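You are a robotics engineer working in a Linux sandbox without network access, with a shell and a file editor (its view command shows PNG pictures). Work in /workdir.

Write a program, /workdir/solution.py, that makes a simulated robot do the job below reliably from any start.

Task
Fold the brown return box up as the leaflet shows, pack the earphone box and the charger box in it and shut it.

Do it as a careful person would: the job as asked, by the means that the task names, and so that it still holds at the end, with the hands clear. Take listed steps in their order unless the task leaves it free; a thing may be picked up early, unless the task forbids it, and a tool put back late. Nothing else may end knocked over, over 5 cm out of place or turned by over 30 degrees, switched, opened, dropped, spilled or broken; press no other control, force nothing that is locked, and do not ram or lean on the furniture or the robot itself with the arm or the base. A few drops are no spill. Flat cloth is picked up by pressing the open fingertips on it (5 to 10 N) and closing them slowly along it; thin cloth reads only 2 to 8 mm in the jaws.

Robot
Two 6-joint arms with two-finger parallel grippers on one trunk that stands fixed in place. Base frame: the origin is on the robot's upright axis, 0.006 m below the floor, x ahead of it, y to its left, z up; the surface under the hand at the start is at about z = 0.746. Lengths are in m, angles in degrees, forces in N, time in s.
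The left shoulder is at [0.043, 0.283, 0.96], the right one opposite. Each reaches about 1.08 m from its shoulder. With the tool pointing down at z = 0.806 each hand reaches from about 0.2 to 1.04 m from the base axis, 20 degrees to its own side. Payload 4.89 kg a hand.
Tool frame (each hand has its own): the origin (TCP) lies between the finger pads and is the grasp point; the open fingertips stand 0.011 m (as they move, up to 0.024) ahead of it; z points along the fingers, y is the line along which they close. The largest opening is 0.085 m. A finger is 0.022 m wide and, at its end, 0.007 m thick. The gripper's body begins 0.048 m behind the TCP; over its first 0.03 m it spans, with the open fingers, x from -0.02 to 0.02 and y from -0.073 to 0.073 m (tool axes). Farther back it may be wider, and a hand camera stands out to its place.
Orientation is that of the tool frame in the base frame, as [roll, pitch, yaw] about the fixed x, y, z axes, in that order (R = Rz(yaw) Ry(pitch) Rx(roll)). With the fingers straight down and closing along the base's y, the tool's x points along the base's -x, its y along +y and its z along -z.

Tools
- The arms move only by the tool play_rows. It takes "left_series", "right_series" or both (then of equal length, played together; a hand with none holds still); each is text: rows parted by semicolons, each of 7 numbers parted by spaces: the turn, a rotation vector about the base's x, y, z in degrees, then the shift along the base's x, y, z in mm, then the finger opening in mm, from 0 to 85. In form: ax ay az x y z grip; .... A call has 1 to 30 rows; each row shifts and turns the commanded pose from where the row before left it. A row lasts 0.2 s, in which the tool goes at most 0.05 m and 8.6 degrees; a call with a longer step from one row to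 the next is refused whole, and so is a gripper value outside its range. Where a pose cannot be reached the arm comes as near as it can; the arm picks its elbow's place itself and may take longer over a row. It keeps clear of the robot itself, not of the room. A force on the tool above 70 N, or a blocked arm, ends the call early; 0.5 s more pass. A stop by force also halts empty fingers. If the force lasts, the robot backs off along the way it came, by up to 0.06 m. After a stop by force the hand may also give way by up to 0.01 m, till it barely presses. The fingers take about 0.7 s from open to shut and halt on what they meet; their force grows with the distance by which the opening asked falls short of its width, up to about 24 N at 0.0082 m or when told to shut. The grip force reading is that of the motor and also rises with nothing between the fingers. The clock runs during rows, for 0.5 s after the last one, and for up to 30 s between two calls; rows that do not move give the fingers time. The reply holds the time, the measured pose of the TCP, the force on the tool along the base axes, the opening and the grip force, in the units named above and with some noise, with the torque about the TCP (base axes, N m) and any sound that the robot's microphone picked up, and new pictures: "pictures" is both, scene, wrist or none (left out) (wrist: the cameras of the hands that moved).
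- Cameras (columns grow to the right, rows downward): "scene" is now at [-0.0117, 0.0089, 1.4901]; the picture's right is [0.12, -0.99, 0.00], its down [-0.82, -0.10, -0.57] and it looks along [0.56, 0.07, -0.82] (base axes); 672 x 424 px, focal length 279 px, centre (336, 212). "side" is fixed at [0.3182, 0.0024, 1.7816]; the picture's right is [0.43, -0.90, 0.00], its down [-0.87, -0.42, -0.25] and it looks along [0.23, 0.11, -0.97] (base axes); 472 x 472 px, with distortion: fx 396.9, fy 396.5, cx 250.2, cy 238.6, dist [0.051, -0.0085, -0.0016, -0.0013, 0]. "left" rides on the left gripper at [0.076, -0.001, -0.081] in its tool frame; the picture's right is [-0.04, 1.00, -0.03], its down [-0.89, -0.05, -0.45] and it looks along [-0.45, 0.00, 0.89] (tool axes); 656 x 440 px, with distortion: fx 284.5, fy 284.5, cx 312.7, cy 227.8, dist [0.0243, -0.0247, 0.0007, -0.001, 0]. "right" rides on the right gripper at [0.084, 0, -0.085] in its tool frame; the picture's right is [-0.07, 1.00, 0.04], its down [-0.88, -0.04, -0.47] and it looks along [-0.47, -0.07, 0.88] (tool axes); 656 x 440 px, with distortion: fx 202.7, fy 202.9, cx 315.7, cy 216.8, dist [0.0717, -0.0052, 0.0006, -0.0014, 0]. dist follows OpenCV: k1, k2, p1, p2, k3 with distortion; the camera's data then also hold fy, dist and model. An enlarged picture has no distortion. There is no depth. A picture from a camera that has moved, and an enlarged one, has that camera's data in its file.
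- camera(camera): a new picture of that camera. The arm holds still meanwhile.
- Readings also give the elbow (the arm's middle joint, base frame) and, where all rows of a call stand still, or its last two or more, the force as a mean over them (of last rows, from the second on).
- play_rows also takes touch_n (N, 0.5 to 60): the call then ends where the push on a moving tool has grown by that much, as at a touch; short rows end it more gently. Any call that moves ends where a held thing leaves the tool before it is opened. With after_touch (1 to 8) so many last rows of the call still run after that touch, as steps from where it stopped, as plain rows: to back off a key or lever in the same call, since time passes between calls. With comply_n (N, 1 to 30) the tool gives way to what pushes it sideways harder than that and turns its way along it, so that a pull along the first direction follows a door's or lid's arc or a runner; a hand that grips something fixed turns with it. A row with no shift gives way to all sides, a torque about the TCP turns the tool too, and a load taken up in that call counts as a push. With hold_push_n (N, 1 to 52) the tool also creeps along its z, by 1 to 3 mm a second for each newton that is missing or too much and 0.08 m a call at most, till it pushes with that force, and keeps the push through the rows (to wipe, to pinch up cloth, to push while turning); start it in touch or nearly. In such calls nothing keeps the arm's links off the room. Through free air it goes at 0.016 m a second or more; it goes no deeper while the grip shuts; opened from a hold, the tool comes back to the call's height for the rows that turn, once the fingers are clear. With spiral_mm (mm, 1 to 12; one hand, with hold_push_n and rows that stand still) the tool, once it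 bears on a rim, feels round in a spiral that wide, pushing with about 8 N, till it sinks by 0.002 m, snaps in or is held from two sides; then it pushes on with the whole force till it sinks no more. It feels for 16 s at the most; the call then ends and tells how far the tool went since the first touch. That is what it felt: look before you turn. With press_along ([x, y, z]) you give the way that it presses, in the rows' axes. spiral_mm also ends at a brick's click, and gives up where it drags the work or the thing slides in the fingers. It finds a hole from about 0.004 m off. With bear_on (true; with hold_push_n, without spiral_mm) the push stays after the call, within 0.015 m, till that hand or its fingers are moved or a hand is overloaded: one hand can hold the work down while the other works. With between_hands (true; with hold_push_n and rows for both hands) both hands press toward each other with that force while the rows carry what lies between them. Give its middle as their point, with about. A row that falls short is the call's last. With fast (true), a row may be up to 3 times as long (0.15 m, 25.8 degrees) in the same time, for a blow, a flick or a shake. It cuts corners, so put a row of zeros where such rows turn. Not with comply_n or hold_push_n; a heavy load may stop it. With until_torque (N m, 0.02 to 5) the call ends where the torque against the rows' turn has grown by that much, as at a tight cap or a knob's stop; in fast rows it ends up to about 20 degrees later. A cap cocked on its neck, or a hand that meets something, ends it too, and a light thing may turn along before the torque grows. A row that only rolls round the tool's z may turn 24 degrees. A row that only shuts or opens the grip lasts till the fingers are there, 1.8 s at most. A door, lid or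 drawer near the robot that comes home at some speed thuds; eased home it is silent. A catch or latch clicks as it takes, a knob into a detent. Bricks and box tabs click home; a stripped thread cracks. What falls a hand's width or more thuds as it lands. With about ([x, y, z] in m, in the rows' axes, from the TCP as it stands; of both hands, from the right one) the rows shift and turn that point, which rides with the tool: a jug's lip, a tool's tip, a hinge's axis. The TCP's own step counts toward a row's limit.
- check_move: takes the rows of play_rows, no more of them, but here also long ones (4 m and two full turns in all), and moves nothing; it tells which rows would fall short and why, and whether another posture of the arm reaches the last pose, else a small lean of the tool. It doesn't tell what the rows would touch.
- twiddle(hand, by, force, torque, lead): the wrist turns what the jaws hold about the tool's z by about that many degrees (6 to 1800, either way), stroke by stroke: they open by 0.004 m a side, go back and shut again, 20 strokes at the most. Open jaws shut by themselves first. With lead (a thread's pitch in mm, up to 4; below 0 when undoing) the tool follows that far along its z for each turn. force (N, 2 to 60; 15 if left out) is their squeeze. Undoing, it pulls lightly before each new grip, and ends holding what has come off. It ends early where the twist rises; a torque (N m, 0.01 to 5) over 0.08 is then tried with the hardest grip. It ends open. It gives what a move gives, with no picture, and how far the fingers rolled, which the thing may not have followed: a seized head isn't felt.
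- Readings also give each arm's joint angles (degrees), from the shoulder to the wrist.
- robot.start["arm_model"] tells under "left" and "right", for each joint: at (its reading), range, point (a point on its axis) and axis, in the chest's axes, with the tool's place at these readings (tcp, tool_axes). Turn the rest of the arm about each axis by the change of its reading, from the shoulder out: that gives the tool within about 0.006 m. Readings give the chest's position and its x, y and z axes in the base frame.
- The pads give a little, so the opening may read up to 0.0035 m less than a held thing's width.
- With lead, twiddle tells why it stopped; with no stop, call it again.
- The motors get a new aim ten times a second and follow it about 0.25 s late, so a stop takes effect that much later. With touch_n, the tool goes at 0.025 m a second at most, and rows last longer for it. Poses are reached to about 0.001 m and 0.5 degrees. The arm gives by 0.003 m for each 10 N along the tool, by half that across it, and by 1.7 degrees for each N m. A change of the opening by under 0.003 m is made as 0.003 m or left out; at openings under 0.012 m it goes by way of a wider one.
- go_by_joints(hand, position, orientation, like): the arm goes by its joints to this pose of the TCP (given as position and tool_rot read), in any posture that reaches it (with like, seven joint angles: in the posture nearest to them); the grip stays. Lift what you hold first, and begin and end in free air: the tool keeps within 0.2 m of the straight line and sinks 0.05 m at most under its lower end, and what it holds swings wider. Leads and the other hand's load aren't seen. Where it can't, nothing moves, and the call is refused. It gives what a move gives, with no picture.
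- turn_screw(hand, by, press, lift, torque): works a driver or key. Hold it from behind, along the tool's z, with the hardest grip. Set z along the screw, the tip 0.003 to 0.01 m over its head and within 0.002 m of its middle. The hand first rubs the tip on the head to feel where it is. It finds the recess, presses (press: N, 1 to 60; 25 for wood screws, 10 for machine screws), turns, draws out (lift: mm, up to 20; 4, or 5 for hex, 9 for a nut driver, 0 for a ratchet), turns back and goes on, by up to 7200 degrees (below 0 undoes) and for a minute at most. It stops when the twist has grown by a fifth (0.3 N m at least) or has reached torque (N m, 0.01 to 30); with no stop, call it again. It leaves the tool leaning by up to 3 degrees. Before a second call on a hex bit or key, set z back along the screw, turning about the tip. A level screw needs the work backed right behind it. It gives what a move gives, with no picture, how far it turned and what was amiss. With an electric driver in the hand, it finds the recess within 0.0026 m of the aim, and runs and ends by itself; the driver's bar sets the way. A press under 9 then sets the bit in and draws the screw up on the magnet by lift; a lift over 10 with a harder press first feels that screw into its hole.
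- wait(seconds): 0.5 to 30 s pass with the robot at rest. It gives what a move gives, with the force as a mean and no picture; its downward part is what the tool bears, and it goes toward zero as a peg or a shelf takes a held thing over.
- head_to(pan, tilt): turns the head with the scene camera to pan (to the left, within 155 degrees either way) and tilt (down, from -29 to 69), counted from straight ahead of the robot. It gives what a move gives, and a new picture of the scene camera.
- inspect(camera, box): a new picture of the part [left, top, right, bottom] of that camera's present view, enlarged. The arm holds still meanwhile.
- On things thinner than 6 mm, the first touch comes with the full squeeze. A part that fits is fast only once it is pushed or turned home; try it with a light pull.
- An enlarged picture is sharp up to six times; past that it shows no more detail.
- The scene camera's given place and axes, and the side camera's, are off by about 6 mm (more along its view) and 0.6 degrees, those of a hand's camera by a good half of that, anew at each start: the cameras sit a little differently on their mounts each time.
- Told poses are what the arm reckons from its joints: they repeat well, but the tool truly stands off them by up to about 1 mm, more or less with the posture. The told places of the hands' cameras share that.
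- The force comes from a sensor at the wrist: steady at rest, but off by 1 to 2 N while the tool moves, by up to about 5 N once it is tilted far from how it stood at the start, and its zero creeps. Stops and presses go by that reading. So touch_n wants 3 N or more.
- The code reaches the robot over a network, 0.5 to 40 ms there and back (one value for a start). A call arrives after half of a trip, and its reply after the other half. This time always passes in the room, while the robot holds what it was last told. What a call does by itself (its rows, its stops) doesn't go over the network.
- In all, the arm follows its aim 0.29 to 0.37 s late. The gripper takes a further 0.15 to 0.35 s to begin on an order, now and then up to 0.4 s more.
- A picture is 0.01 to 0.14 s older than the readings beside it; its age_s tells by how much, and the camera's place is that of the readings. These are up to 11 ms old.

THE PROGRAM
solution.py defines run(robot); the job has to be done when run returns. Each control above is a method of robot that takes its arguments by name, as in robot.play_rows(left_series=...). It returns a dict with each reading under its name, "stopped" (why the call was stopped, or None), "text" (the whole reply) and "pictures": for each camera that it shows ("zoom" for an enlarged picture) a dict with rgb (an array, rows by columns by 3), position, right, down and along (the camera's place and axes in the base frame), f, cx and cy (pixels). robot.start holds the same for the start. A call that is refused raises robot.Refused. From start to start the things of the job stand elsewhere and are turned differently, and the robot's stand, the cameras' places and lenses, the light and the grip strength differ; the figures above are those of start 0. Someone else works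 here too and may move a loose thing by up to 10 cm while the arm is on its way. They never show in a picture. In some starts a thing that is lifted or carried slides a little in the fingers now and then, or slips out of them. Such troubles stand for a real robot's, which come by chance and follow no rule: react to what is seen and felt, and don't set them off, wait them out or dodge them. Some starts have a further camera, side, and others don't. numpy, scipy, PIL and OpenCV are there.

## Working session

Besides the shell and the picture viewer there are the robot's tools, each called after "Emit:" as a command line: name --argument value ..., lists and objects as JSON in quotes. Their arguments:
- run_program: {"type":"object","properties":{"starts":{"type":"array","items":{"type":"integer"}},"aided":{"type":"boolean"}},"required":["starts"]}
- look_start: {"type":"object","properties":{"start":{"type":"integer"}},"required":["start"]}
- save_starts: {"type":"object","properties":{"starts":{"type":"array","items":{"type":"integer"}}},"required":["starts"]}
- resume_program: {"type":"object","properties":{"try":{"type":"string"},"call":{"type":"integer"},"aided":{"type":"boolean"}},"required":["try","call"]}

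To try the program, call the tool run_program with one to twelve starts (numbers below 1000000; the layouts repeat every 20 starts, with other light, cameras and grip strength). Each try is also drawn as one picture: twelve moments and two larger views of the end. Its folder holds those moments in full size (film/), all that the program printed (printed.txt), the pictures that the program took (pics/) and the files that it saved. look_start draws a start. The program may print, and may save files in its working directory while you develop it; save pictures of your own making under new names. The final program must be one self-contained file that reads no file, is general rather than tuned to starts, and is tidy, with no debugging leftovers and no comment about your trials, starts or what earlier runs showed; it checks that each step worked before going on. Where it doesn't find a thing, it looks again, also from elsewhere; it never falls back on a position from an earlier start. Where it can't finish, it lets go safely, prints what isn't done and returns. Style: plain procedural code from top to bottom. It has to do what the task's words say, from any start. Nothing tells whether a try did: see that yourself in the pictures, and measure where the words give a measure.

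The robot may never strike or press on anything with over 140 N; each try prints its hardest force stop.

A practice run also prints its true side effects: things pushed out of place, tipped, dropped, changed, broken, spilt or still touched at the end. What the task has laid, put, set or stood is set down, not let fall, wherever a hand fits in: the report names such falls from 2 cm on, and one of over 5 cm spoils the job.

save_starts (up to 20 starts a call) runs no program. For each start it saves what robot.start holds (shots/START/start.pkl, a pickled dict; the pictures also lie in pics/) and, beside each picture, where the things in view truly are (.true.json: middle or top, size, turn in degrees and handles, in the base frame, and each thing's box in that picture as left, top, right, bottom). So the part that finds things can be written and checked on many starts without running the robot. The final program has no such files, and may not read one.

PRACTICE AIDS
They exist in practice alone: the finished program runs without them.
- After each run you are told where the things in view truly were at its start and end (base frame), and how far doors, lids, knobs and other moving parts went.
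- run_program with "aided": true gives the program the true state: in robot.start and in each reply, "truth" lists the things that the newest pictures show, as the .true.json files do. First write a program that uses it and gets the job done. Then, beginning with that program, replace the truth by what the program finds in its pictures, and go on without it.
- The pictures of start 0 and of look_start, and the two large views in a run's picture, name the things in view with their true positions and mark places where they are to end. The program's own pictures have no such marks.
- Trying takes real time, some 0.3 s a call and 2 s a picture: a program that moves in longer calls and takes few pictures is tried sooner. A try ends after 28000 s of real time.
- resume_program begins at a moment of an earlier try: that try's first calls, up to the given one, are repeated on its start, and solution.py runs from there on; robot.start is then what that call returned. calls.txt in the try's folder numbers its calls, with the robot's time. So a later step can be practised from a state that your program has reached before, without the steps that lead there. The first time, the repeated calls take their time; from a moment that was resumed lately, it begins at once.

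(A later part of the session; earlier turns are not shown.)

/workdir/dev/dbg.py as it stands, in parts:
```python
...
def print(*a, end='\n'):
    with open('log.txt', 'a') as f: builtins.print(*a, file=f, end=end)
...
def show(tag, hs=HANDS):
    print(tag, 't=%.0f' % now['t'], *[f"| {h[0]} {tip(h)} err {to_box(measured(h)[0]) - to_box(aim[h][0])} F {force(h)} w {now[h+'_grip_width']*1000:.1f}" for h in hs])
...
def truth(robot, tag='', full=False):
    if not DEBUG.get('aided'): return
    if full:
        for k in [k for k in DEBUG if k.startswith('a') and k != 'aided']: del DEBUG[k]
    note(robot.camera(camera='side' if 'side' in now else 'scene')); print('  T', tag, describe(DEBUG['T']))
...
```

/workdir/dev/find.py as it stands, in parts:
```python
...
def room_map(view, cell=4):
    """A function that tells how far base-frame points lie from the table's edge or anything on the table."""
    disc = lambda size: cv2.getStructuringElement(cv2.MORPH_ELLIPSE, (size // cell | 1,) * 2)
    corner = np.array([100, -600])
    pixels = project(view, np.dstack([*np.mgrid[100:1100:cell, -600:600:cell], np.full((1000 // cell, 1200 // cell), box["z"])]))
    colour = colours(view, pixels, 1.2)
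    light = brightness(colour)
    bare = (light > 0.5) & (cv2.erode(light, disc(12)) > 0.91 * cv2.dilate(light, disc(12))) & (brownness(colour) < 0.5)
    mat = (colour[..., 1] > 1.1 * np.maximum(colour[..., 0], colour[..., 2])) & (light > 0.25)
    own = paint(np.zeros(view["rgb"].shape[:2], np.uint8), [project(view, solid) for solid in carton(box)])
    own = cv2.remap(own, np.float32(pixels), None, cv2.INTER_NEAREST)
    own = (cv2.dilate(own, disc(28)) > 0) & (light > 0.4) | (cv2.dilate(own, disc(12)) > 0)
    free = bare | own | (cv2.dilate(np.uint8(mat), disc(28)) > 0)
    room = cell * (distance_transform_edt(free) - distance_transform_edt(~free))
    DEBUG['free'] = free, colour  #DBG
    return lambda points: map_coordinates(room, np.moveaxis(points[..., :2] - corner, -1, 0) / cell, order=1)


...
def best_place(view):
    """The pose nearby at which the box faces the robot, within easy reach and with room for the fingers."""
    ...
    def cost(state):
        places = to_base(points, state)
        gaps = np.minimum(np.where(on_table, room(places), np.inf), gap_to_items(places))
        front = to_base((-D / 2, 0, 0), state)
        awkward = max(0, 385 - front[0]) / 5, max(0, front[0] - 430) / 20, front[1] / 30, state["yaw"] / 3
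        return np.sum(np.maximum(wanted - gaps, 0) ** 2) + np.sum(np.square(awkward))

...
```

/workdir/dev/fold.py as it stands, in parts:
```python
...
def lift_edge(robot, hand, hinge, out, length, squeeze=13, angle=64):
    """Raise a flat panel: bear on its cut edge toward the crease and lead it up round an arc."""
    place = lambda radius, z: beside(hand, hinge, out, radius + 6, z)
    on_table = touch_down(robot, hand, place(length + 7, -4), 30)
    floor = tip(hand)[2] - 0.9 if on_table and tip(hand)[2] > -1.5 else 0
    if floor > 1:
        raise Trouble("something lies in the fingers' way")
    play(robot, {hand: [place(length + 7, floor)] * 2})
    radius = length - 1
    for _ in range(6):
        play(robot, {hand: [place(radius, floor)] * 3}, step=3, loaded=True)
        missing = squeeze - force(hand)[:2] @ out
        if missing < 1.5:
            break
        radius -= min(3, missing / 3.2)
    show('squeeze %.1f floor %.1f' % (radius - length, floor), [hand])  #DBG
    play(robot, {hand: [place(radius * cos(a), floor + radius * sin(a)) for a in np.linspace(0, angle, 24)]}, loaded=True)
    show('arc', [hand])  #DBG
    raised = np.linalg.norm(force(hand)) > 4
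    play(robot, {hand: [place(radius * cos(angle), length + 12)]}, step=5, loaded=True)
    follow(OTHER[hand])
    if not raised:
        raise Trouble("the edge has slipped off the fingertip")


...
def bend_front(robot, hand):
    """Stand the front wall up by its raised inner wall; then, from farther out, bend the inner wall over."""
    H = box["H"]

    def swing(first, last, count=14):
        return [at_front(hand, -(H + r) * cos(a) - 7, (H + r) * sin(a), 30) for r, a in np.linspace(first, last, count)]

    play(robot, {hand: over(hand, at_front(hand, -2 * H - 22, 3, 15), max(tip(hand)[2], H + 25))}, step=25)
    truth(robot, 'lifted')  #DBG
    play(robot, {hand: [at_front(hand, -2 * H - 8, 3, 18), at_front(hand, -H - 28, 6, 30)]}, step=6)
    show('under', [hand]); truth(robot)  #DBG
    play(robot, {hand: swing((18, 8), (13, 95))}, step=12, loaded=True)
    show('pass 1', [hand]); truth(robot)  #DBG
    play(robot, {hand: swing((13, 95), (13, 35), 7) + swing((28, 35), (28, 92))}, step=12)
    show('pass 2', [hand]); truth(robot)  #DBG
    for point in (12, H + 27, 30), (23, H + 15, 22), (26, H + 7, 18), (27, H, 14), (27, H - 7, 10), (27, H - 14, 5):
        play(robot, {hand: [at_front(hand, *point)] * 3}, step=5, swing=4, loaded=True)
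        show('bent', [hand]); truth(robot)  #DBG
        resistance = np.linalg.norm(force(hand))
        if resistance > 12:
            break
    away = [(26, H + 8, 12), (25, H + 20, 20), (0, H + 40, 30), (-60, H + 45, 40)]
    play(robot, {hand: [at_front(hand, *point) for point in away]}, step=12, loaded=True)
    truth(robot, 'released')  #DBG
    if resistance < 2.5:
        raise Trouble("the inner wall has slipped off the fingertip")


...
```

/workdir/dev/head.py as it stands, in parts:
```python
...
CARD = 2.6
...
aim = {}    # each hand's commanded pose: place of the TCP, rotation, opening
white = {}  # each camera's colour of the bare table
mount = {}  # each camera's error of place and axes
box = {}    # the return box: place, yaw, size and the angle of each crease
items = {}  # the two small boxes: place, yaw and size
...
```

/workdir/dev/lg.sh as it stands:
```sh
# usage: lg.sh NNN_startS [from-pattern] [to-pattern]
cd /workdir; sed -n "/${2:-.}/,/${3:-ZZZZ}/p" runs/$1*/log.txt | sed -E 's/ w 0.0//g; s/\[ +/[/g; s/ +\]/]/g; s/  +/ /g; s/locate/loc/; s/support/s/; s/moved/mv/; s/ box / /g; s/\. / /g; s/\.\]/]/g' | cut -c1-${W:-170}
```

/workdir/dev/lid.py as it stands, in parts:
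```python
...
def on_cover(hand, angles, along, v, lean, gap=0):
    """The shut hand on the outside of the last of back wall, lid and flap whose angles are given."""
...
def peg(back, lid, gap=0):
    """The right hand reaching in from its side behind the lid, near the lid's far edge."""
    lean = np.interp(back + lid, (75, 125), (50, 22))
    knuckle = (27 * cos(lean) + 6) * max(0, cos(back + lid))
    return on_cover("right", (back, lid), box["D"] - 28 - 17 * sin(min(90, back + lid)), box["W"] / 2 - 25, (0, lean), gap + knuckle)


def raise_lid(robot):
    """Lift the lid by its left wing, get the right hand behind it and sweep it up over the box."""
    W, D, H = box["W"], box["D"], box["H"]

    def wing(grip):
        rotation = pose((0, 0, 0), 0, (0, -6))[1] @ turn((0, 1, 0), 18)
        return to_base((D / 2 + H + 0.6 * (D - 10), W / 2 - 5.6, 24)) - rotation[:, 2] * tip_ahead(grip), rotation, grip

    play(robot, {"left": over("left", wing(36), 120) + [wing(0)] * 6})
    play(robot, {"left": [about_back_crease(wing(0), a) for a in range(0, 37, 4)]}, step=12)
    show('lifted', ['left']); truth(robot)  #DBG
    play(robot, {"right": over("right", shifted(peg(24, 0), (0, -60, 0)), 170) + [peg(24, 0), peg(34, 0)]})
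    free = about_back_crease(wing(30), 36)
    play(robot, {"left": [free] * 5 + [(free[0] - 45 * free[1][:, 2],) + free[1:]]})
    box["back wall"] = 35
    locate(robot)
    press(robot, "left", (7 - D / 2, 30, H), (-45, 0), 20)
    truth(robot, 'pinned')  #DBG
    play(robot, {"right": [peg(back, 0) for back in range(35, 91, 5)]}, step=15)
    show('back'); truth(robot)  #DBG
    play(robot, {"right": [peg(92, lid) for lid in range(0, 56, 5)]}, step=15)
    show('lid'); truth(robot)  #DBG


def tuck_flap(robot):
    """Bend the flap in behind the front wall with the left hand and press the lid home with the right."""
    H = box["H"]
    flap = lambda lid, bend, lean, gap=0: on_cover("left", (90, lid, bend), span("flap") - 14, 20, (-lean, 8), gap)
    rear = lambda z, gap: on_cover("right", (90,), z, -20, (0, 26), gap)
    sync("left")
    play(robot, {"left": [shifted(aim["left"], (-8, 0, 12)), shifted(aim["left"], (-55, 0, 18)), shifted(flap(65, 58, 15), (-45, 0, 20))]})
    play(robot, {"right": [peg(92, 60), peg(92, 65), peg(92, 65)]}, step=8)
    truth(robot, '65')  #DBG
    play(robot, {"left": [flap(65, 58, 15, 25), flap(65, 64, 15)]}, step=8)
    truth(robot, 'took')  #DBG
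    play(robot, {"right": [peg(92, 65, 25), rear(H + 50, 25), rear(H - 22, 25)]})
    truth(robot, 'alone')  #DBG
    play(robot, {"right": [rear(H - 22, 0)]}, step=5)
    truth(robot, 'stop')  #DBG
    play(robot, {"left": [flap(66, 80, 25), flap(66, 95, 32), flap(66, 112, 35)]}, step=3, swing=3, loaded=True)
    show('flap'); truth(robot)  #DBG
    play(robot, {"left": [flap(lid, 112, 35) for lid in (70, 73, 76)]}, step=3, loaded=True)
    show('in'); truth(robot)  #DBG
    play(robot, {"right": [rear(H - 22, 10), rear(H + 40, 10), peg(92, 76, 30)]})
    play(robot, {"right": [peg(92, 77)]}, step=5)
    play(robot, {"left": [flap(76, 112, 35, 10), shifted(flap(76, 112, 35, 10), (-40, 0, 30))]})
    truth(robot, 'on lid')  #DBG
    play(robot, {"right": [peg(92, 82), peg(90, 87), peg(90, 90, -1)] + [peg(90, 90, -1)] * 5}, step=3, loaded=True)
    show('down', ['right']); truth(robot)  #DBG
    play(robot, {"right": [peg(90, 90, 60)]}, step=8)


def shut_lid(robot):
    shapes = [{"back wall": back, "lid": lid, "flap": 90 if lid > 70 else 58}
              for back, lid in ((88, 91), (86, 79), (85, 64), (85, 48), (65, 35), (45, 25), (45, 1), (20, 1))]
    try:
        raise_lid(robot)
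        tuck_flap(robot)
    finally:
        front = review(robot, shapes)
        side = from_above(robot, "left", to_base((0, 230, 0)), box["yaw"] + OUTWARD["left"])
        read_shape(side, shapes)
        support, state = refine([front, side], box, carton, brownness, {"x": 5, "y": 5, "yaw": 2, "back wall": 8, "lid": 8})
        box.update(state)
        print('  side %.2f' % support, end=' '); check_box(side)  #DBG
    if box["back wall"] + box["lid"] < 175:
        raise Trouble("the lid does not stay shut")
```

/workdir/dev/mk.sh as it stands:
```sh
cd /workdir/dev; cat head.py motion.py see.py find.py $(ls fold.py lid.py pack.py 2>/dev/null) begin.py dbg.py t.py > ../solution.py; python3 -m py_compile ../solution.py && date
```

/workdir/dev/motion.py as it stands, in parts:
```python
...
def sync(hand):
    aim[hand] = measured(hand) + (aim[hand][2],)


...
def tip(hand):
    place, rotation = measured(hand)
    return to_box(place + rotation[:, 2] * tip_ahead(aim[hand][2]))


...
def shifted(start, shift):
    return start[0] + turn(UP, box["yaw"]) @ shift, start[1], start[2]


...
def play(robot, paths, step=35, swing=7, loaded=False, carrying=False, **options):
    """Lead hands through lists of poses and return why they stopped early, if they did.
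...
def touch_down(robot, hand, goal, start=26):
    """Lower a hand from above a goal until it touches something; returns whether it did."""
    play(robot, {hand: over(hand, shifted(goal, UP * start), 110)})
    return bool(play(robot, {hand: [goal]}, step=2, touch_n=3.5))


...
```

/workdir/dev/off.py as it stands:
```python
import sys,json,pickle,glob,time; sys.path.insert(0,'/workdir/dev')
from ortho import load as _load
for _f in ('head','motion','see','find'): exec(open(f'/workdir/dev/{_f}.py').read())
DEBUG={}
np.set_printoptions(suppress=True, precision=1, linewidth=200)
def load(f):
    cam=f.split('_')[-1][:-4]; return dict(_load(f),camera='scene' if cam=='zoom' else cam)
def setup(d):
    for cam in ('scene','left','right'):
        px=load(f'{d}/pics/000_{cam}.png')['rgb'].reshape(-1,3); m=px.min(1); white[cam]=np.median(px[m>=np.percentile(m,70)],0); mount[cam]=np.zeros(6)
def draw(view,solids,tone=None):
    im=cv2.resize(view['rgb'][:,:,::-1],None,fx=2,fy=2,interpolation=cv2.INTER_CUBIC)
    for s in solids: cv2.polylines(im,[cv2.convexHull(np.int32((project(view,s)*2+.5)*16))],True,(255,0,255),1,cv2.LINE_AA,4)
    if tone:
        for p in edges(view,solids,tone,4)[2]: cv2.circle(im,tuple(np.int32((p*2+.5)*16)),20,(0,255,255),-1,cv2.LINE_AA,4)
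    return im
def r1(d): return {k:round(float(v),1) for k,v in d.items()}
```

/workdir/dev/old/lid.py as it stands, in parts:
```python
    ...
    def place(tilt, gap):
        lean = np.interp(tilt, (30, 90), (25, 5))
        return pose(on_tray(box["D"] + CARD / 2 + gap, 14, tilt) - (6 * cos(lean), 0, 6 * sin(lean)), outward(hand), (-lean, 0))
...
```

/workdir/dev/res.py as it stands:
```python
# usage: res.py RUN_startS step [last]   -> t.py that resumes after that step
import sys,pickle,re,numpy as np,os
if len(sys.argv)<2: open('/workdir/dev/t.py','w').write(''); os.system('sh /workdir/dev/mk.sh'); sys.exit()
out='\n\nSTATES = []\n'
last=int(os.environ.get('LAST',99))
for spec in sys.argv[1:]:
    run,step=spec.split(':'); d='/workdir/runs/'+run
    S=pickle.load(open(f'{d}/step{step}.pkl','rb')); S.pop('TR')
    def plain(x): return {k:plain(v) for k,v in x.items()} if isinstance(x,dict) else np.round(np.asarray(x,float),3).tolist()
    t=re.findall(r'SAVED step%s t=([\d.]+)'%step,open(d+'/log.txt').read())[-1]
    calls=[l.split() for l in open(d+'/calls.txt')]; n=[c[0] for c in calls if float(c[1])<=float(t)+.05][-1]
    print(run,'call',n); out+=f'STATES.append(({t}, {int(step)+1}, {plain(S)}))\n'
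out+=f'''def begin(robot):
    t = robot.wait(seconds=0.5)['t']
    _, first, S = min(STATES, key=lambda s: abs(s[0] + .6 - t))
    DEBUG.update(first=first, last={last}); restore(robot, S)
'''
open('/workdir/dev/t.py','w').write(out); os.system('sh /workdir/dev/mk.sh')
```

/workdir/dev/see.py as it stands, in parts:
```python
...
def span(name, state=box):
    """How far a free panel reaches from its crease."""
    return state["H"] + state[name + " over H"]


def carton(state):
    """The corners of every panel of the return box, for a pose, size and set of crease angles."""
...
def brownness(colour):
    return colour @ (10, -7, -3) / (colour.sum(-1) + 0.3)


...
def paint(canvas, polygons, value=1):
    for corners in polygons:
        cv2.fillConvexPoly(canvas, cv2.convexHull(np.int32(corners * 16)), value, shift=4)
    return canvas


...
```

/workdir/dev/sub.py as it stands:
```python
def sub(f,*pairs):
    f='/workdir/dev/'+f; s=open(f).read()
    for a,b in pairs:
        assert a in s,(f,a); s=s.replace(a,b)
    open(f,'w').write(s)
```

Emit:
resume_program --try "038_start8" --call 118 --aided true

```text
start 8: the program ran to its end; ended at 852 s after 268 calls; force stops 0; side effects: none; picture: runs/039_start8/film.png
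truly, at the start (base frame, m): brown return box middle [0.469, 0.06, 0.737], turned -125.0 degrees; earphone box middle [0.514, 0.327, 0.745], turned -156.0 degrees; brown return box inside top [0.471, 0.059, 0.739], turned -125.0 degrees; charger box middle [0.463, -0.217, 0.744], turned 28.0 degrees; brown return box right lid wing middle [0.585, -0.149, 0.737], turned to 0.0 degrees (shut 90.0, open 0.0); brown return box right back ear middle [0.489, -0.096, 0.737], turned to 0.0 degrees (shut 90.0, open 0.0); brown return box left front ear middle [0.449, 0.217, 0.737], turned to -0.0 degrees (shut 90.0, open 0.0); brown return box lid middle [0.643, -0.059, 0.737], turned to 0.0 degrees (shut 90.0, open 0.0); brown return box left side middle [0.536, 0.157, 0.737], turned to -0.0 degrees (shut 90.0, open 0.0); brown return box back wall middle [0.558, -0.001, 0.737], turned to -0.0 degrees (shut 90.0, open 0.0); brown return box right side middle [0.402, -0.037, 0.737], turned to -0.0 degrees (shut 90.0, open 0.0); brown return box lid flap middle [0.724, -0.115, 0.737], turned to 0.0 degrees (shut 90.0, open 0.0); brown return box front wall middle [0.38, 0.122, 0.737], turned to -0.0 degrees (shut 90.0, open 0.0); brown return box wall top middle [0.353, 0.14, 0.737], turned to -0.0 degrees (shut 90.0, open 0.0); brown return box inner wall middle [0.327, 0.158, 0.737], turned to 0.0 degrees (shut 90.0, open 0.0); brown return box left back ear middle [0.622, 0.098, 0.737], turned to 0.0 degrees (shut 90.0, open 0.0)
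truly, at the end (base frame, m): brown return box middle [0.436, 0.031, 0.737], turned -95.0 degrees; brown return box left lid wing middle [0.447, 0.113, 0.773], turned to 93.5 degrees (shut 90.0, open 0.0); brown return box left side middle [0.444, 0.12, 0.766], turned to 89.3 degrees (shut 90.0, open 0.0); brown return box lid middle [0.443, 0.031, 0.795], turned to 92.2 degrees (shut 90.0, open 0.0); brown return box wall top middle [0.361, 0.037, 0.795], turned to 89.7 degrees (shut 90.0, open 0.0); teal t-shirt middle [0.574, -0.553, 0.776], its own corners (two of the hem, then the upper outer ends) [[0.566, -0.517, 0.741], [0.55, -0.539, 0.741], [0.584, -0.627, 0.741], [0.519, -0.446, 0.741]], the middle of its top edge [0.609, -0.502, 0.743], 19% lying open; brown return box lid flap middle [0.369, 0.037, 0.771], turned to 87.6 degrees (shut 90.0, open 0.0); brown return box inner wall middle [0.365, 0.037, 0.767], turned to 89.6 degrees (shut 90.0, open 0.0); brown return box front wall middle [0.358, 0.038, 0.766], turned to 89.5 degrees (shut 90.0, open 0.0); brown return box back wall middle [0.516, 0.025, 0.766], turned to 87.8 degrees (shut 90.0, open 0.0); returns basket middle [0.57, -0.546, 0.758], turned -97.0 degrees; brown return box right front ear middle [0.356, -0.021, 0.767], turned to 89.6 degrees (shut 90.0, open 0.0); brown return box right back ear middle [0.507, -0.034, 0.767], turned to 89.5 degrees (shut 90.0, open 0.0); brown return box right lid wing middle [0.433, -0.051, 0.773], turned to 93.6 degrees (shut 90.0, open 0.0); brown return box right side middle [0.429, -0.057, 0.766], turned to 89.3 degrees (shut 90.0, open 0.0); green plug middle [0.608, 0.579, 0.741], turned -83.0 degrees
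truly, parts that move: brown return box right lid wing turns from 90 (shut) to 0 (open) degrees: 0 at the start, 0 to 172 on the way, 93.6 at the end; brown return box right back ear turns from 90 (shut) to 0 (open) degrees: 0 at the start, -76.1 to 162.4 on the way, 89.5 at the end; brown return box left front ear turns from 90 (shut) to 0 (open) degrees: -0 at the start, -76.2 to 154.9 on the way, 89.6 at the end; brown return box lid turns from 90 (shut) to 0 (open) degrees: 0 at the start, -0.7 to 92.2 on the way, 92.2 at the end; brown return box left side turns from 90 (shut) to 0 (open) degrees: -0 at the start, -0 to 160.5 on the way, 89.3 at the end; brown return box back wall turns from 90 (shut) to 0 (open) degrees: -0 at the start, -0.5 to 90.4 on the way, 87.8 at the end; brown return box right side turns from 90 (shut) to 0 (open) degrees: -0 at the start, -0 to 160.6 on the way, 89.3 at the end; brown return box lid flap turns from 90 (shut) to 0 (open) degrees: 0 at the start, 0 to 110.3 on the way, 87.6 at the end
```

```bash
cd /workdir && W=190 sh dev/lg.sh 039_start8 | grep -v -E "find |shape|room|END" | sed -E 's/\| est.*//' | head -120
```

```text
 loc 25 0.98/1.00 mv [-0 -0] 0.0 => T [0.9 0.5 -0.1] -1 0 lbe=87 lfe=84 ls=89 rs=89 
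 loc 25 0.87/0.91 mv [0.1 0] 0.0 => T [0.8 0.4 -0.1] -1 0 rbe=88 rfe=84 
squeeze -18.9 floor 0.0 t=312 | l [-191.3 -0.3 2.2] err [-1 -0.2 2.2] F [-4.4 0.9 6.6]
arc t=318 | l [-164.8 -0.6 34.5] err [0.4 -0.4 0.6] F [-1 -0 -0.3]
 loc 25 0.87/0.79 0.89/0.66 0.89/0.65 0.91/0.69 0.93/0.71 0.94/0.78 0.98/0.84 0.98/1.00 mv [-0.4 -0.6] 0.0 => T [0.9 -0.2 -0.1] -1 0 
TROUBLE the edge has slipped off the fingertip
 T [0.9 -0.2 -0.1] -1 0 
 loc 25 0.98/1.00 mv [-0.1 0] 0.0 => T [1 -0.2 -0.1] -1 0 
 loc 25 0.87/0.90 mv [0.2 0.1] 0.0 => T [0.7 -0.3 -0.1] -1 0 
squeeze -8.1 floor 0.0 t=358 | l [-202 0.4 -0.2] err [-3.8 0.3 -0.2] F [-12.8 0.3 2.1]
arc t=363 | l [-172.8 0.7 47.8] err [-3.1 0.7 4.1] F [-13 0.9 15.5]
 T lifted [1.1 0 -0.1] 0 0 iw=23
under t=370 | l [-168.2 30.5 11.1] err [-2.9 0.5 5] F [-12.1 5.5 12.6]
 T [1.1 0 -0.1] 0 0 iw=51 wt=6
pass 1 t=373 | l [-79.6 30.8 73.1] err [-0.3 0.8 1.5] F [-2.4 2.7 3.1]
 T [1.1 0 -0.1] 0 0 fw=86 iw=34 lfe=89 ls=86 rfe=89 rs=86
pass 2 t=379 | l [-83.3 29.7 85.7] err [-0.7 -0.3 -1.2] F [-1.6 1.5 0.1]
 T [1.1 0 -0.1] 0 0 fw=81 iw=29 wt=3
bent t=381 | l [-66.8 29.7 85] err [-0.2 -0.3 -0.9] F [-2.2 2.5 0]
 T [1.1 0 -0.1] 0 0 fw=90 iw=31
bent t=383 | l [-56.8 29.5 74.6] err [-1.2 -0.5 0.7] F [-4.3 0.9 5.1]
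 T [1.1 0 -0.1] 0 0 iw=52 lfe=98 rfe=99 wt=15
bent t=385 | l [-52.7 29.5 67.3] err [-0.3 -0.4 1.3] F [-3.9 3.3 7.1]
 T [1.1 0 -0.1] 0 0 iw=57 lfe=101 rfe=102 wt=31
bent t=386 | l [-51.5 29.4 61.8] err [-0.1 -0.6 2.8] F [-3 3.5 10.4]
 T [1.1 0 -0.1] 0 0 wt=46
bent t=388 | l [-51.6 29.4 59.9] err [-0.2 -0.6 7.9] F [-5.2 2.2 23.6]
 T [1.1 0 -0.1] 0 0 iw=60
 T released [1.1 0 -0.1] 0 0 fw=51 iw=32 lfe=84 rfe=84 wt=23
 loc 25 0.98/0.62 0.98/0.99 0.98/1.00 0.96/0.62 0.94/0.61 0.92/0.66 0.89/0.66 0.88/0.65 mv [-1.4 -0.4] 0.0 => T [1.4 -0.5 -0.1] 0 0 
SAVED step3 t=399.9
 loc 25 0.98/1.00 mv [0.1 -0.1] -0.0 => T [1.3 -0.4 -0.1] 0 0 
slid t=410 | r [10.8 -88.6 17.4] err [0.8 0.1 -0.6] F [-0.4 -0.4 -0.5] w 2.9
 loc 25 0.95/1.00 mv [-0.1 -0.4] -0.1 => T [1.1 0.4 -0.1] 0 0 rfe=86 rs=89 
slid t=423 | r [10.6 -90.1 18.3] err [0.7 -1.3 0.3] F [-0.3 -0.3 -0.6] w 2.9
 loc 25 0.98/1.00 mv [-0.1 -1.5] -0.0 => T [1.2 0.6 -0.1] 0 0 fw=50 
 loc 25 0.84/0.90 mv [0.1 0.2] 0.1 => T [1.2 0.4 -0.1] -0 0 rbe=88 
upright t=449 | l [-50 30 81.4] err [0 -0 0.9] F [-3 2.6 0.9] w 85.1 | r [56.9 18.1 7] err [2 -0.2 -1] F [-1 -0.8 30.2]
 T [1.2 0.4 -0.1] -0 0 fw=87 lfe=89 rfe=89
 STOPPED t=458 stopped in row 6 (left hand): the held thing left the tool; the commanded pose is now the measured one
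 STOPPED t=463 stopped in row 6 (left hand): the held thing left the tool; the commanded pose is now the measured one
 STOPPED t=466 stopped in row 7 (left hand): the held thing left the tool; the commanded pose is now the measured one
rolled t=467 | l [-73.5 29.7 13.2] err [0.6 -0.2 -0.8] F [4.1 0.5 -1.2] w 12.5 | r [56.8 18.3 7] err [2 0 -1] F [-1.3 -1.3 29.9]
 T [1.2 0.4 -0.1] -0 0 fw=90 iw=122 ls=88 wt=55
 lock 28 14 lock 28 10.7 lock 28 0 TEXT t=480 heard: click, click
 lock 28 14 loc 25 0.98/1.00 0.96/0.65 0.95/0.58 0.93/0.63 0.92/0.62 0.90/0.67 0.87/0.67 0.85/0.66 mv [-1.8 0.4] 0.4 => T [1 -0.1 -0.1] -0 0 iw=89 ls=89 wt=90 
SAVED step4 t=494.1
 loc 25 0.96/0.94 mv [0.1 -0.3] 0.0 => T [0.9 0.2 -0.1] -0 0 rbe=88 
tipped t=521 | l [213.8 24.4 6.8] err [2.5 0.2 -0.8] F [-0.4 0.9 29.7] | r [87 -0.4 160.4] err [0.4 -0.3 4.2] F [-1 -3.2 6.9]
 T [80 -0 78.9] -0 89 bw=89 lbe=90 rfe=90
 loc 25 0.92/0.82 0.84/0.37 mv [0.3 -0.2] 0.0 => T [14.5 1.2 42.9] -1 33 bw=33 lbe=86 
 T lowered [1.5 0.4 0.9] -1 0 bw=0
 loc 25 0.95/1.00 0.75/0.41 mv [-2.2 0.2] 0.1 => T [1.8 0.1 -0.1] -1 0 
SAVED step5 t=553.1
 loc 25 0.95/0.94 mv [0.1 -0.1] 0.0 => T [1.7 0.2 0.9] -1 1 rbe=87 rfe=90 
squeeze -5.8 floor -1.3 t=580 | l [226.1 138.7 -0.4] err [0.3 4.3 0.9] F [-1 12.1 2.6]
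arc t=585 | l [226.6 112.2 42.7] err [0.8 2.7 4.3] F [-0.2 9.8 10]
 loc 25 0.98/1.00 0.95/0.89 0.95/0.90 mv [-0.3 0.7] -0.3 => T [1.5 0.3 -0.1] -0 0 
 loc 25 0.95/0.91 mv [0.4 -0] 0.0 => T [1.1 0.3 1.9] -0 1 llw=94 
squeeze -5.3 floor -1.0 t=634 | r [226 -138.7 0.1] err [0.3 -3.8 1.1] F [-1 -11.9 2.4]
arc t=640 | r [226.5 -112.2 43.2] err [0.7 -2.5 4] F [0.4 -9.9 8.2]
 loc 25 0.98/1.00 0.95/0.89 0.94/0.90 mv [-1 -0.3] 0.2 => T [1.6 0.7 -0.1] -0 0 
 loc 25 0.95/0.91 mv [0.6 -0.1] -0.0 => T [1 0.7 1.9] -0 2 bw=2 rlw=94 
squeeze -6.0 floor -0.8 t=691 | r [339.3 -41.2 0.3] err [4.3 -1 1.1] F [11.9 -1 1.6]
arc t=696 | r [313.4 -41.4 43.3] err [3.2 -1.2 4.5] F [8.2 -2.7 6.8]
 loc 25 0.97/0.99 0.98/0.99 0.97/0.97 mv [-1.5 2.8] -0.5 => T [1.1 0.9 -0.1] 0 0 
SAVED step6 t=718.5
 loc 25 0.97/1.00 mv [-0 0.1] -0.0 => T [1.1 0.8 -0.1] 0 0 
grip 60.4: 5.7 N t=730 | l [36.7 297.5 5.3] err [0.6 -0.3 -0.7] F [-0.4 -0 0.5] w 62.4
down t=741 | l [3.6 38.4 8.1] err [0 0 0] F [0.1 0.4 1.1] w 62.4
 loc 25 0.95/1.00 mv [0.1 -0.1] -0.0 => T [1 1 -0.1] 0 0 
SAVED step7 t=748.0
 loc 25 0.95/1.00 mv [0.1 0.1] -0.0 => T [0.9 0.8 -0.1] 0 0 
grip 45.5: 6.0 N t=759 | r [23.6 -247.9 5.8] err [0.2 0.8 -0.2] F [-0.3 -0.6 -0.4] w 47.7
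down t=769 | r [5 -32.2 8.7] err [0 0 0] F [0.5 0.5 0.6] w 47.7
 loc 25 0.91/1.00 mv [-0.5 -2.9] 0.3 => T [1.6 0.7 -0.1] -0 0 
SAVED step8 t=775.4
lifted t=784 | l [184.4 82.2 106.5] err [0.3 -0.6 0.3] F [0.2 1.1 -0.7] w 2.9
 T [1.6 0.7 1.9] -0 1 bw=36 lf=58 llw=96 rbe=87 rlw=94
 loc 25 0.87/0.92 mv [0 0.6] 0.2 => T [1.6 0.1 -0.1] -0 0 bw=31 l=2 
 T pinned [1.6 0.1 0.9] -0 0 rfe=90
back t=807 | l [-73.7 29.9 62.3] err [0.1 0 -1.8] F [0.2 6 21.1] | r [93 -63.4 172.4] err [0.1 -0.2 0] F [-0.5 1.7 0.6]
 T [1.6 0.1 0.9] -0 1 l=8 rbe=89
lid t=810 | l [-74.1 29.5 62.3] err [-0.5 -0.2 -1.9] F [-1.8 6.5 20] | r [-11.6 -64 129.8] err [1.5 -0.6 1.9] F [6.5 -2.1 4.7]
 T [-0.3 -1 -0.1] -0 0 l=54 lf=56
 T 65 [-1.3 -1.1 -0.1] -2 0 bw=90 l=65 lf=52
 T took [-1.3 -1.1 -0.1] -2 0 lf=61
 T alone [-1.3 -1.1 -0.1] -2 0 lbe=90 lf=63
 T stop [-1.3 -1.1 -0.1] -2 0 
flap t=823 | l [-65.3 21.3 84.6] err [-0.4 1.4 0.4] F [-3.6 3.7 1.5] | r [94 18.9 37.6] err [1.1 -1.1 -0.6] F [3.3 0.6 0.4]
 T [-1.3 -1.1 -0.1] -3 0 l=68 lf=105
in t=826 | l [-68.6 20.8 63.1] err [0.2 0.9 4.2] F [-1 3.6 12.1] | r [93.9 18.9 37.6] err [1 -1.2 -0.6] F [3.7 0.7 -0.2]
 T [-1.3 -1.1 -0.1] -3 0 l=76
 T on lid [-18.4 -0.2 -0.1] -1 0 bw=87 l=80 lf=94 llw=94
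down t=835 | r [-33.4 -63.9 64.9] err [0.2 -0.5 0.3] F [-0.2 0.9 1.3]
 T [-18.4 -0.2 -0.1] -1 0 l=92 lf=88
 loc 25 0.97/1.00 0.97/1.00 0.95/0.96 0.95/0.92 0.70/0.57 0.59/0.59 mv [-19.4 -0.7] -0.9 => T [0.9 0.6 -0.1] -0 0 
 side 0.98 => T [0.7 0.6 -0.1] -0 0 
SAVED step9 t=851.9
```

View /workdir/runs/039_start8/film.png

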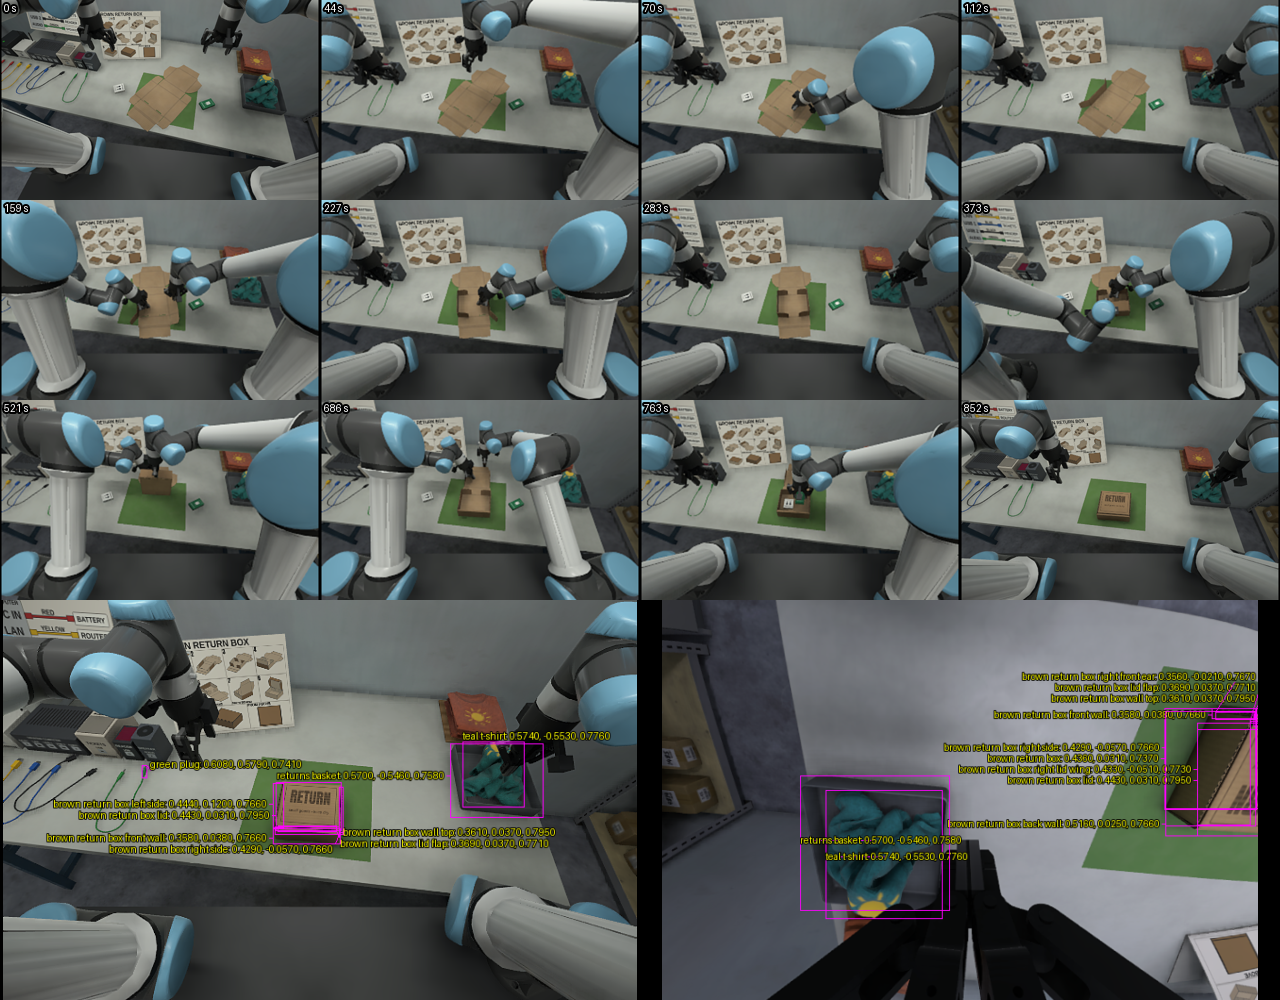

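```bash
cd /workdir; grep -E "room|side 0|find" runs/039_start8/log.txt | cut -c1-200 | tail -22; cp -r dev dev_bak_039
```

```text
  find earphone box 25 0.84 support 1.00 => err [-1.7 -0.3  0.5 -0.7 -0.6]
  find charger box 25 0.92 support 1.00 => err [-2.4 -0.4  0.4 -0.5 -0.3]
room: cost 5 at 458 42 5 -> 4 at 460 40 4
  find earphone box 25 0.84 support 1.00 => err [-1.7 -0.3  0.5 -0.6 -0.6]
  find charger box 25 0.92 support 1.00 => err [-2.4 -0.5  0.4 -0.5 -0.3]
room: cost 5 at 458 42 5 -> 4 at 460 40 4
  find earphone box 25 0.84 support 1.00 => err [-1.7 -0.3  0.4 -0.6 -0.6]
  find charger box 25 0.92 support 1.00 => err [-2.4 -0.5  0.4 -0.5 -0.3]
room: cost 1584 at 460 42 5 -> 0 at 510 -10 0
  find earphone box 25 0.83 support 1.00 => err [-1.7 -0.4  0.4 -0.6 -0.6]
  find charger box 25 0.92 support 1.00 => err [-2.4 -0.5  0.4 -0.5 -0.3]
room: cost 5718 at 510 -10 0 -> 4 at 460 30 -4
  find earphone box 25 0.84 support 1.00 => err [-1.7 -0.3  0.4 -0.6 -0.6]
  find earphone box 25 0.64 support 1.00 => err [-1.6 -0.4  0.4 -0.6 -0.6]
  find earphone box 25 0.69 support 1.00 => err [-1.2 -0.2  0.1 -0.7 -0.6]
  find charger box 25 0.92 support 1.00 => err [-2.4 -0.5  0.4 -0.5 -0.3]
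  find charger box 25 0.88 support 0.99 => err [-2.4 -0.5  0.4 -0.5 -0.2]
  find charger box 25 0.89 support 1.00 => err [-1.6 -0.3  0.4 -0.4 -0.5]
  side 0.98 => T [ 0.7  0.6 -0.1] -0 0  | est bw=87 ls=89 rs=89 fw=88 iw=90 lw=97 rw=95 f=90 l=92
```

```bash
cd /workdir && python3 - <<'E'
import sys; sys.path.insert(0,'dev')
from sub import sub
sub('fold.py',('''    on_table = touch_down(robot, hand, place(length + 7, -4), 30)
    floor = tip(hand)[2] - 0.9 if on_table and tip(hand)[2] > -1.5 else 0
''','''    touch_down(robot, hand, place(length + 7, -4), 30)
    floor = max(tip(hand)[2] - 0.9, -1.7)
'''),('radius = length - 1\n','radius = length - 3.5\n'),('for _ in range(6):\n        play(robot, {hand: [place(radius','for _ in range(4):\n        play(robot, {hand: [place(radius'),
('swing((28, 35), (28, 92))','swing((30, 35), (30, 92))'),
('(12, H + 27, 30), (23, H + 15, 22), (26, H + 7, 18), (27, H, 14), (27, H - 7, 10), (27, H - 14, 5)','(10, H + 28, 30), (20, H + 16, 22), (23, H + 7, 18), (25, H, 14), (26, H - 7, 10), (27, H - 14, 5)'))
sub('find.py',('''    own = (cv2.dilate(own, disc(28)) > 0) & (light > 0.4) | (cv2.dilate(own, disc(12)) > 0)
''','''    own |= cv2.dilate(own, disc(60)) & (brownness(colour) > 0.5)
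    own = (cv2.dilate(own, disc(36)) > 0) & (light > 0.4) | (cv2.dilate(own, disc(12)) > 0)
'''),('''        return np.sum(np.maximum(wanted - gaps, 0) ** 2) + np.sum(np.square(awkward))''',
'''        return np.sum(np.maximum(wanted - gaps, 0) ** 2) + np.sum(np.square(awkward)) + 25 * (room(places)[-1] < 5)'''))
s=open('dev/lid.py').read()
a=s.index('def tuck_flap'); b=s.index('def shut_lid')
s=s[:a]+'''def lid_angle(height):
    """The lid's angle at which the flap's edge hangs at a height over the front wall."""
    return np.degrees(np.arccos((span("flap") + CARD / 2 + height) / (box["D"] - 10)))


def tuck_flap(robot):
    """Bend the flap in behind the front wall with the left hand and press the lid home with the right."""
    H = box["H"]
    flap = lambda height, bend, lean, gap=0: on_cover("left", (90, lid_angle(height), bend), span("flap") - 16, 20, (-lean, 8), gap)
    rear = lambda z, gap: on_cover("right", (90,), z, -20, (0, 26), gap)
    top = lambda height, gap=0: peg(92, lid_angle(height), gap)
    sync("left")
    play(robot, {"left": [shifted(aim["left"], (-8, 0, 12)), shifted(aim["left"], (-55, 0, 18)), shifted(flap(14, 58, 15), (-45, 0, 20))]})
    play(robot, {"right": [top(25), top(14), top(14)]}, step=8)
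    truth(robot, 'ready')  #DBG
    play(robot, {"left": [flap(14, 58, 15, 25), flap(14, 64, 15)]}, step=8)
    truth(robot, 'took')  #DBG
    play(robot, {"right": [top(14, 25), rear(H + 50, 25), rear(H - 22, 25)]})
    play(robot, {"right": [rear(H - 22, 0)]}, step=5)
    truth(robot, 'stop')  #DBG
    play(robot, {"left": [flap(13, 80, 25), flap(12, 95, 32), flap(10, 112, 35)]}, step=3, swing=3, loaded=True)
    show('flap'); truth(robot)  #DBG
    play(robot, {"left": [flap(height, 112, 35) for height in (4, -2, -7)]}, step=3, loaded=True)
    show('in'); truth(robot)  #DBG
    play(robot, {"right": [rear(H - 22, 10), rear(H + 40, 10), top(-7, 30)]})
    play(robot, {"right": [top(-9)]}, step=5)
    play(robot, {"left": [flap(-5, 112, 35, 10), shifted(flap(-5, 112, 35, 10), (-40, 0, 30))]})
    truth(robot, 'on lid')  #DBG
    play(robot, {"right": [peg(92, 83), peg(90, 87)] + [peg(90, 90, -1)] * 6}, step=3, loaded=True)
    show('down', ['right']); truth(robot)  #DBG
    play(robot, {"right": [peg(90, 90, 60)]}, step=8)


'''+s[b:]
s=s.replace('''[peg(92, lid) for lid in range(0, 56, 5)]''','''[peg(92, lid) for lid in np.linspace(0, lid_angle(34), 12)]''')
open('dev/lid.py','w').write(s)
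E
cat > dev/o5.py <<'E'
exec(open('/workdir/dev/off.py').read())
I=[]
for spec in sys.argv[1:]:
    d,step,k=spec.split(':'); d='runs/'+d
    S=pickle.load(open(f'{d}/step{step}.pkl','rb')); box.clear(); box.update(S['box']); items.update(S['items']); white.update(S['white']); mount.update(S['mount'])
    f=[f for f in sorted(glob.glob(f'{d}/pics/*_zoom.png')) if 620<json.load(open(f[:-3]+'json'))['f']<690][int(k)]; v=load(f); print(f)
    best_place(v)
    free,col=DEBUG['free']; im=np.uint8(np.clip(col[:,:,::-1]*170,0,255)); im0=im.copy(); im[~free]=im[~free]//2+np.uint8([0,0,120])
    I.append(cv2.resize(im[::-1,::-1][30:225],None,fx=2,fy=2,interpolation=cv2.INTER_NEAREST))
cv2.imwrite('tmp/s.png',np.hstack(I))
E
python3 dev/o5.py 039_start8:3:-2; python3 dev/res.py
```

```text
runs/039_start8/pics/229_zoom.png
room: cost 1540 at 460 42 5 -> 0 at 510 -10 0
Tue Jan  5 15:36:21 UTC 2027
```

View /workdir/tmp/s.png

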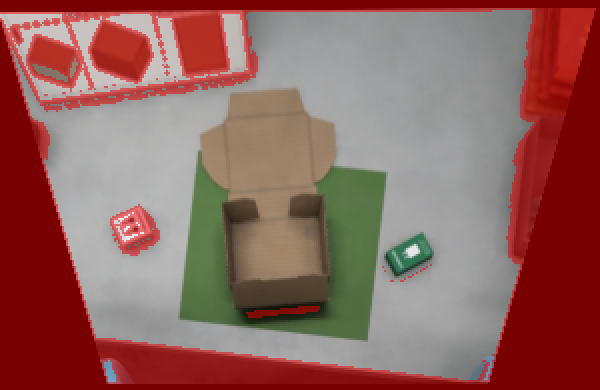

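```bash
cd /workdir && python3 - <<'E'
import sys; sys.path.insert(0,'dev')
from sub import sub
sub('find.py',('''    own |= cv2.dilate(own, disc(60)) & (brownness(colour) > 0.5)
    own = (cv2.dilate(own, disc(36)) > 0)''','''    own |= cv2.dilate(own, disc(60)) & (brownness(colour) > 0.5)
    paint(own, [(solid[:, :2] - corner)[:, ::-1] / cell for solid in carton(box)])  # the shade under raised panels
    own = (cv2.dilate(own, disc(28)) > 0)'''))
E
python3 dev/o5.py 039_start8:3:-2; python3 dev/res.py
cat > dev/sum.sh <<'E'
# usage: sum.sh NNN  -> compact summary of each try
cd /workdir; for d in runs/$1_*; do echo "== $d: $(grep -c SAVED $d/log.txt) steps, $(grep -c '^slid' $d/log.txt) slides, $(grep -o 'lock [0-9]' $d/log.txt | wc -l) lock tries, $(grep SAVED $d/log.txt | tail -1)"; grep -n -E "TROUBLE|Stopped|passed its|out of reach|blocked|thud|  side" $d/log.txt | sed -E 's/.*(TROUBLE|STOPPED|TEXT)/\1/; s/=> T.*\| est//' | cut -c1-150 | head -${2:-12}; done
E
```

```text
runs/039_start8/pics/229_zoom.png
room: cost 4 at 460 42 5 -> 4 at 460 40 4
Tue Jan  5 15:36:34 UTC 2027
```

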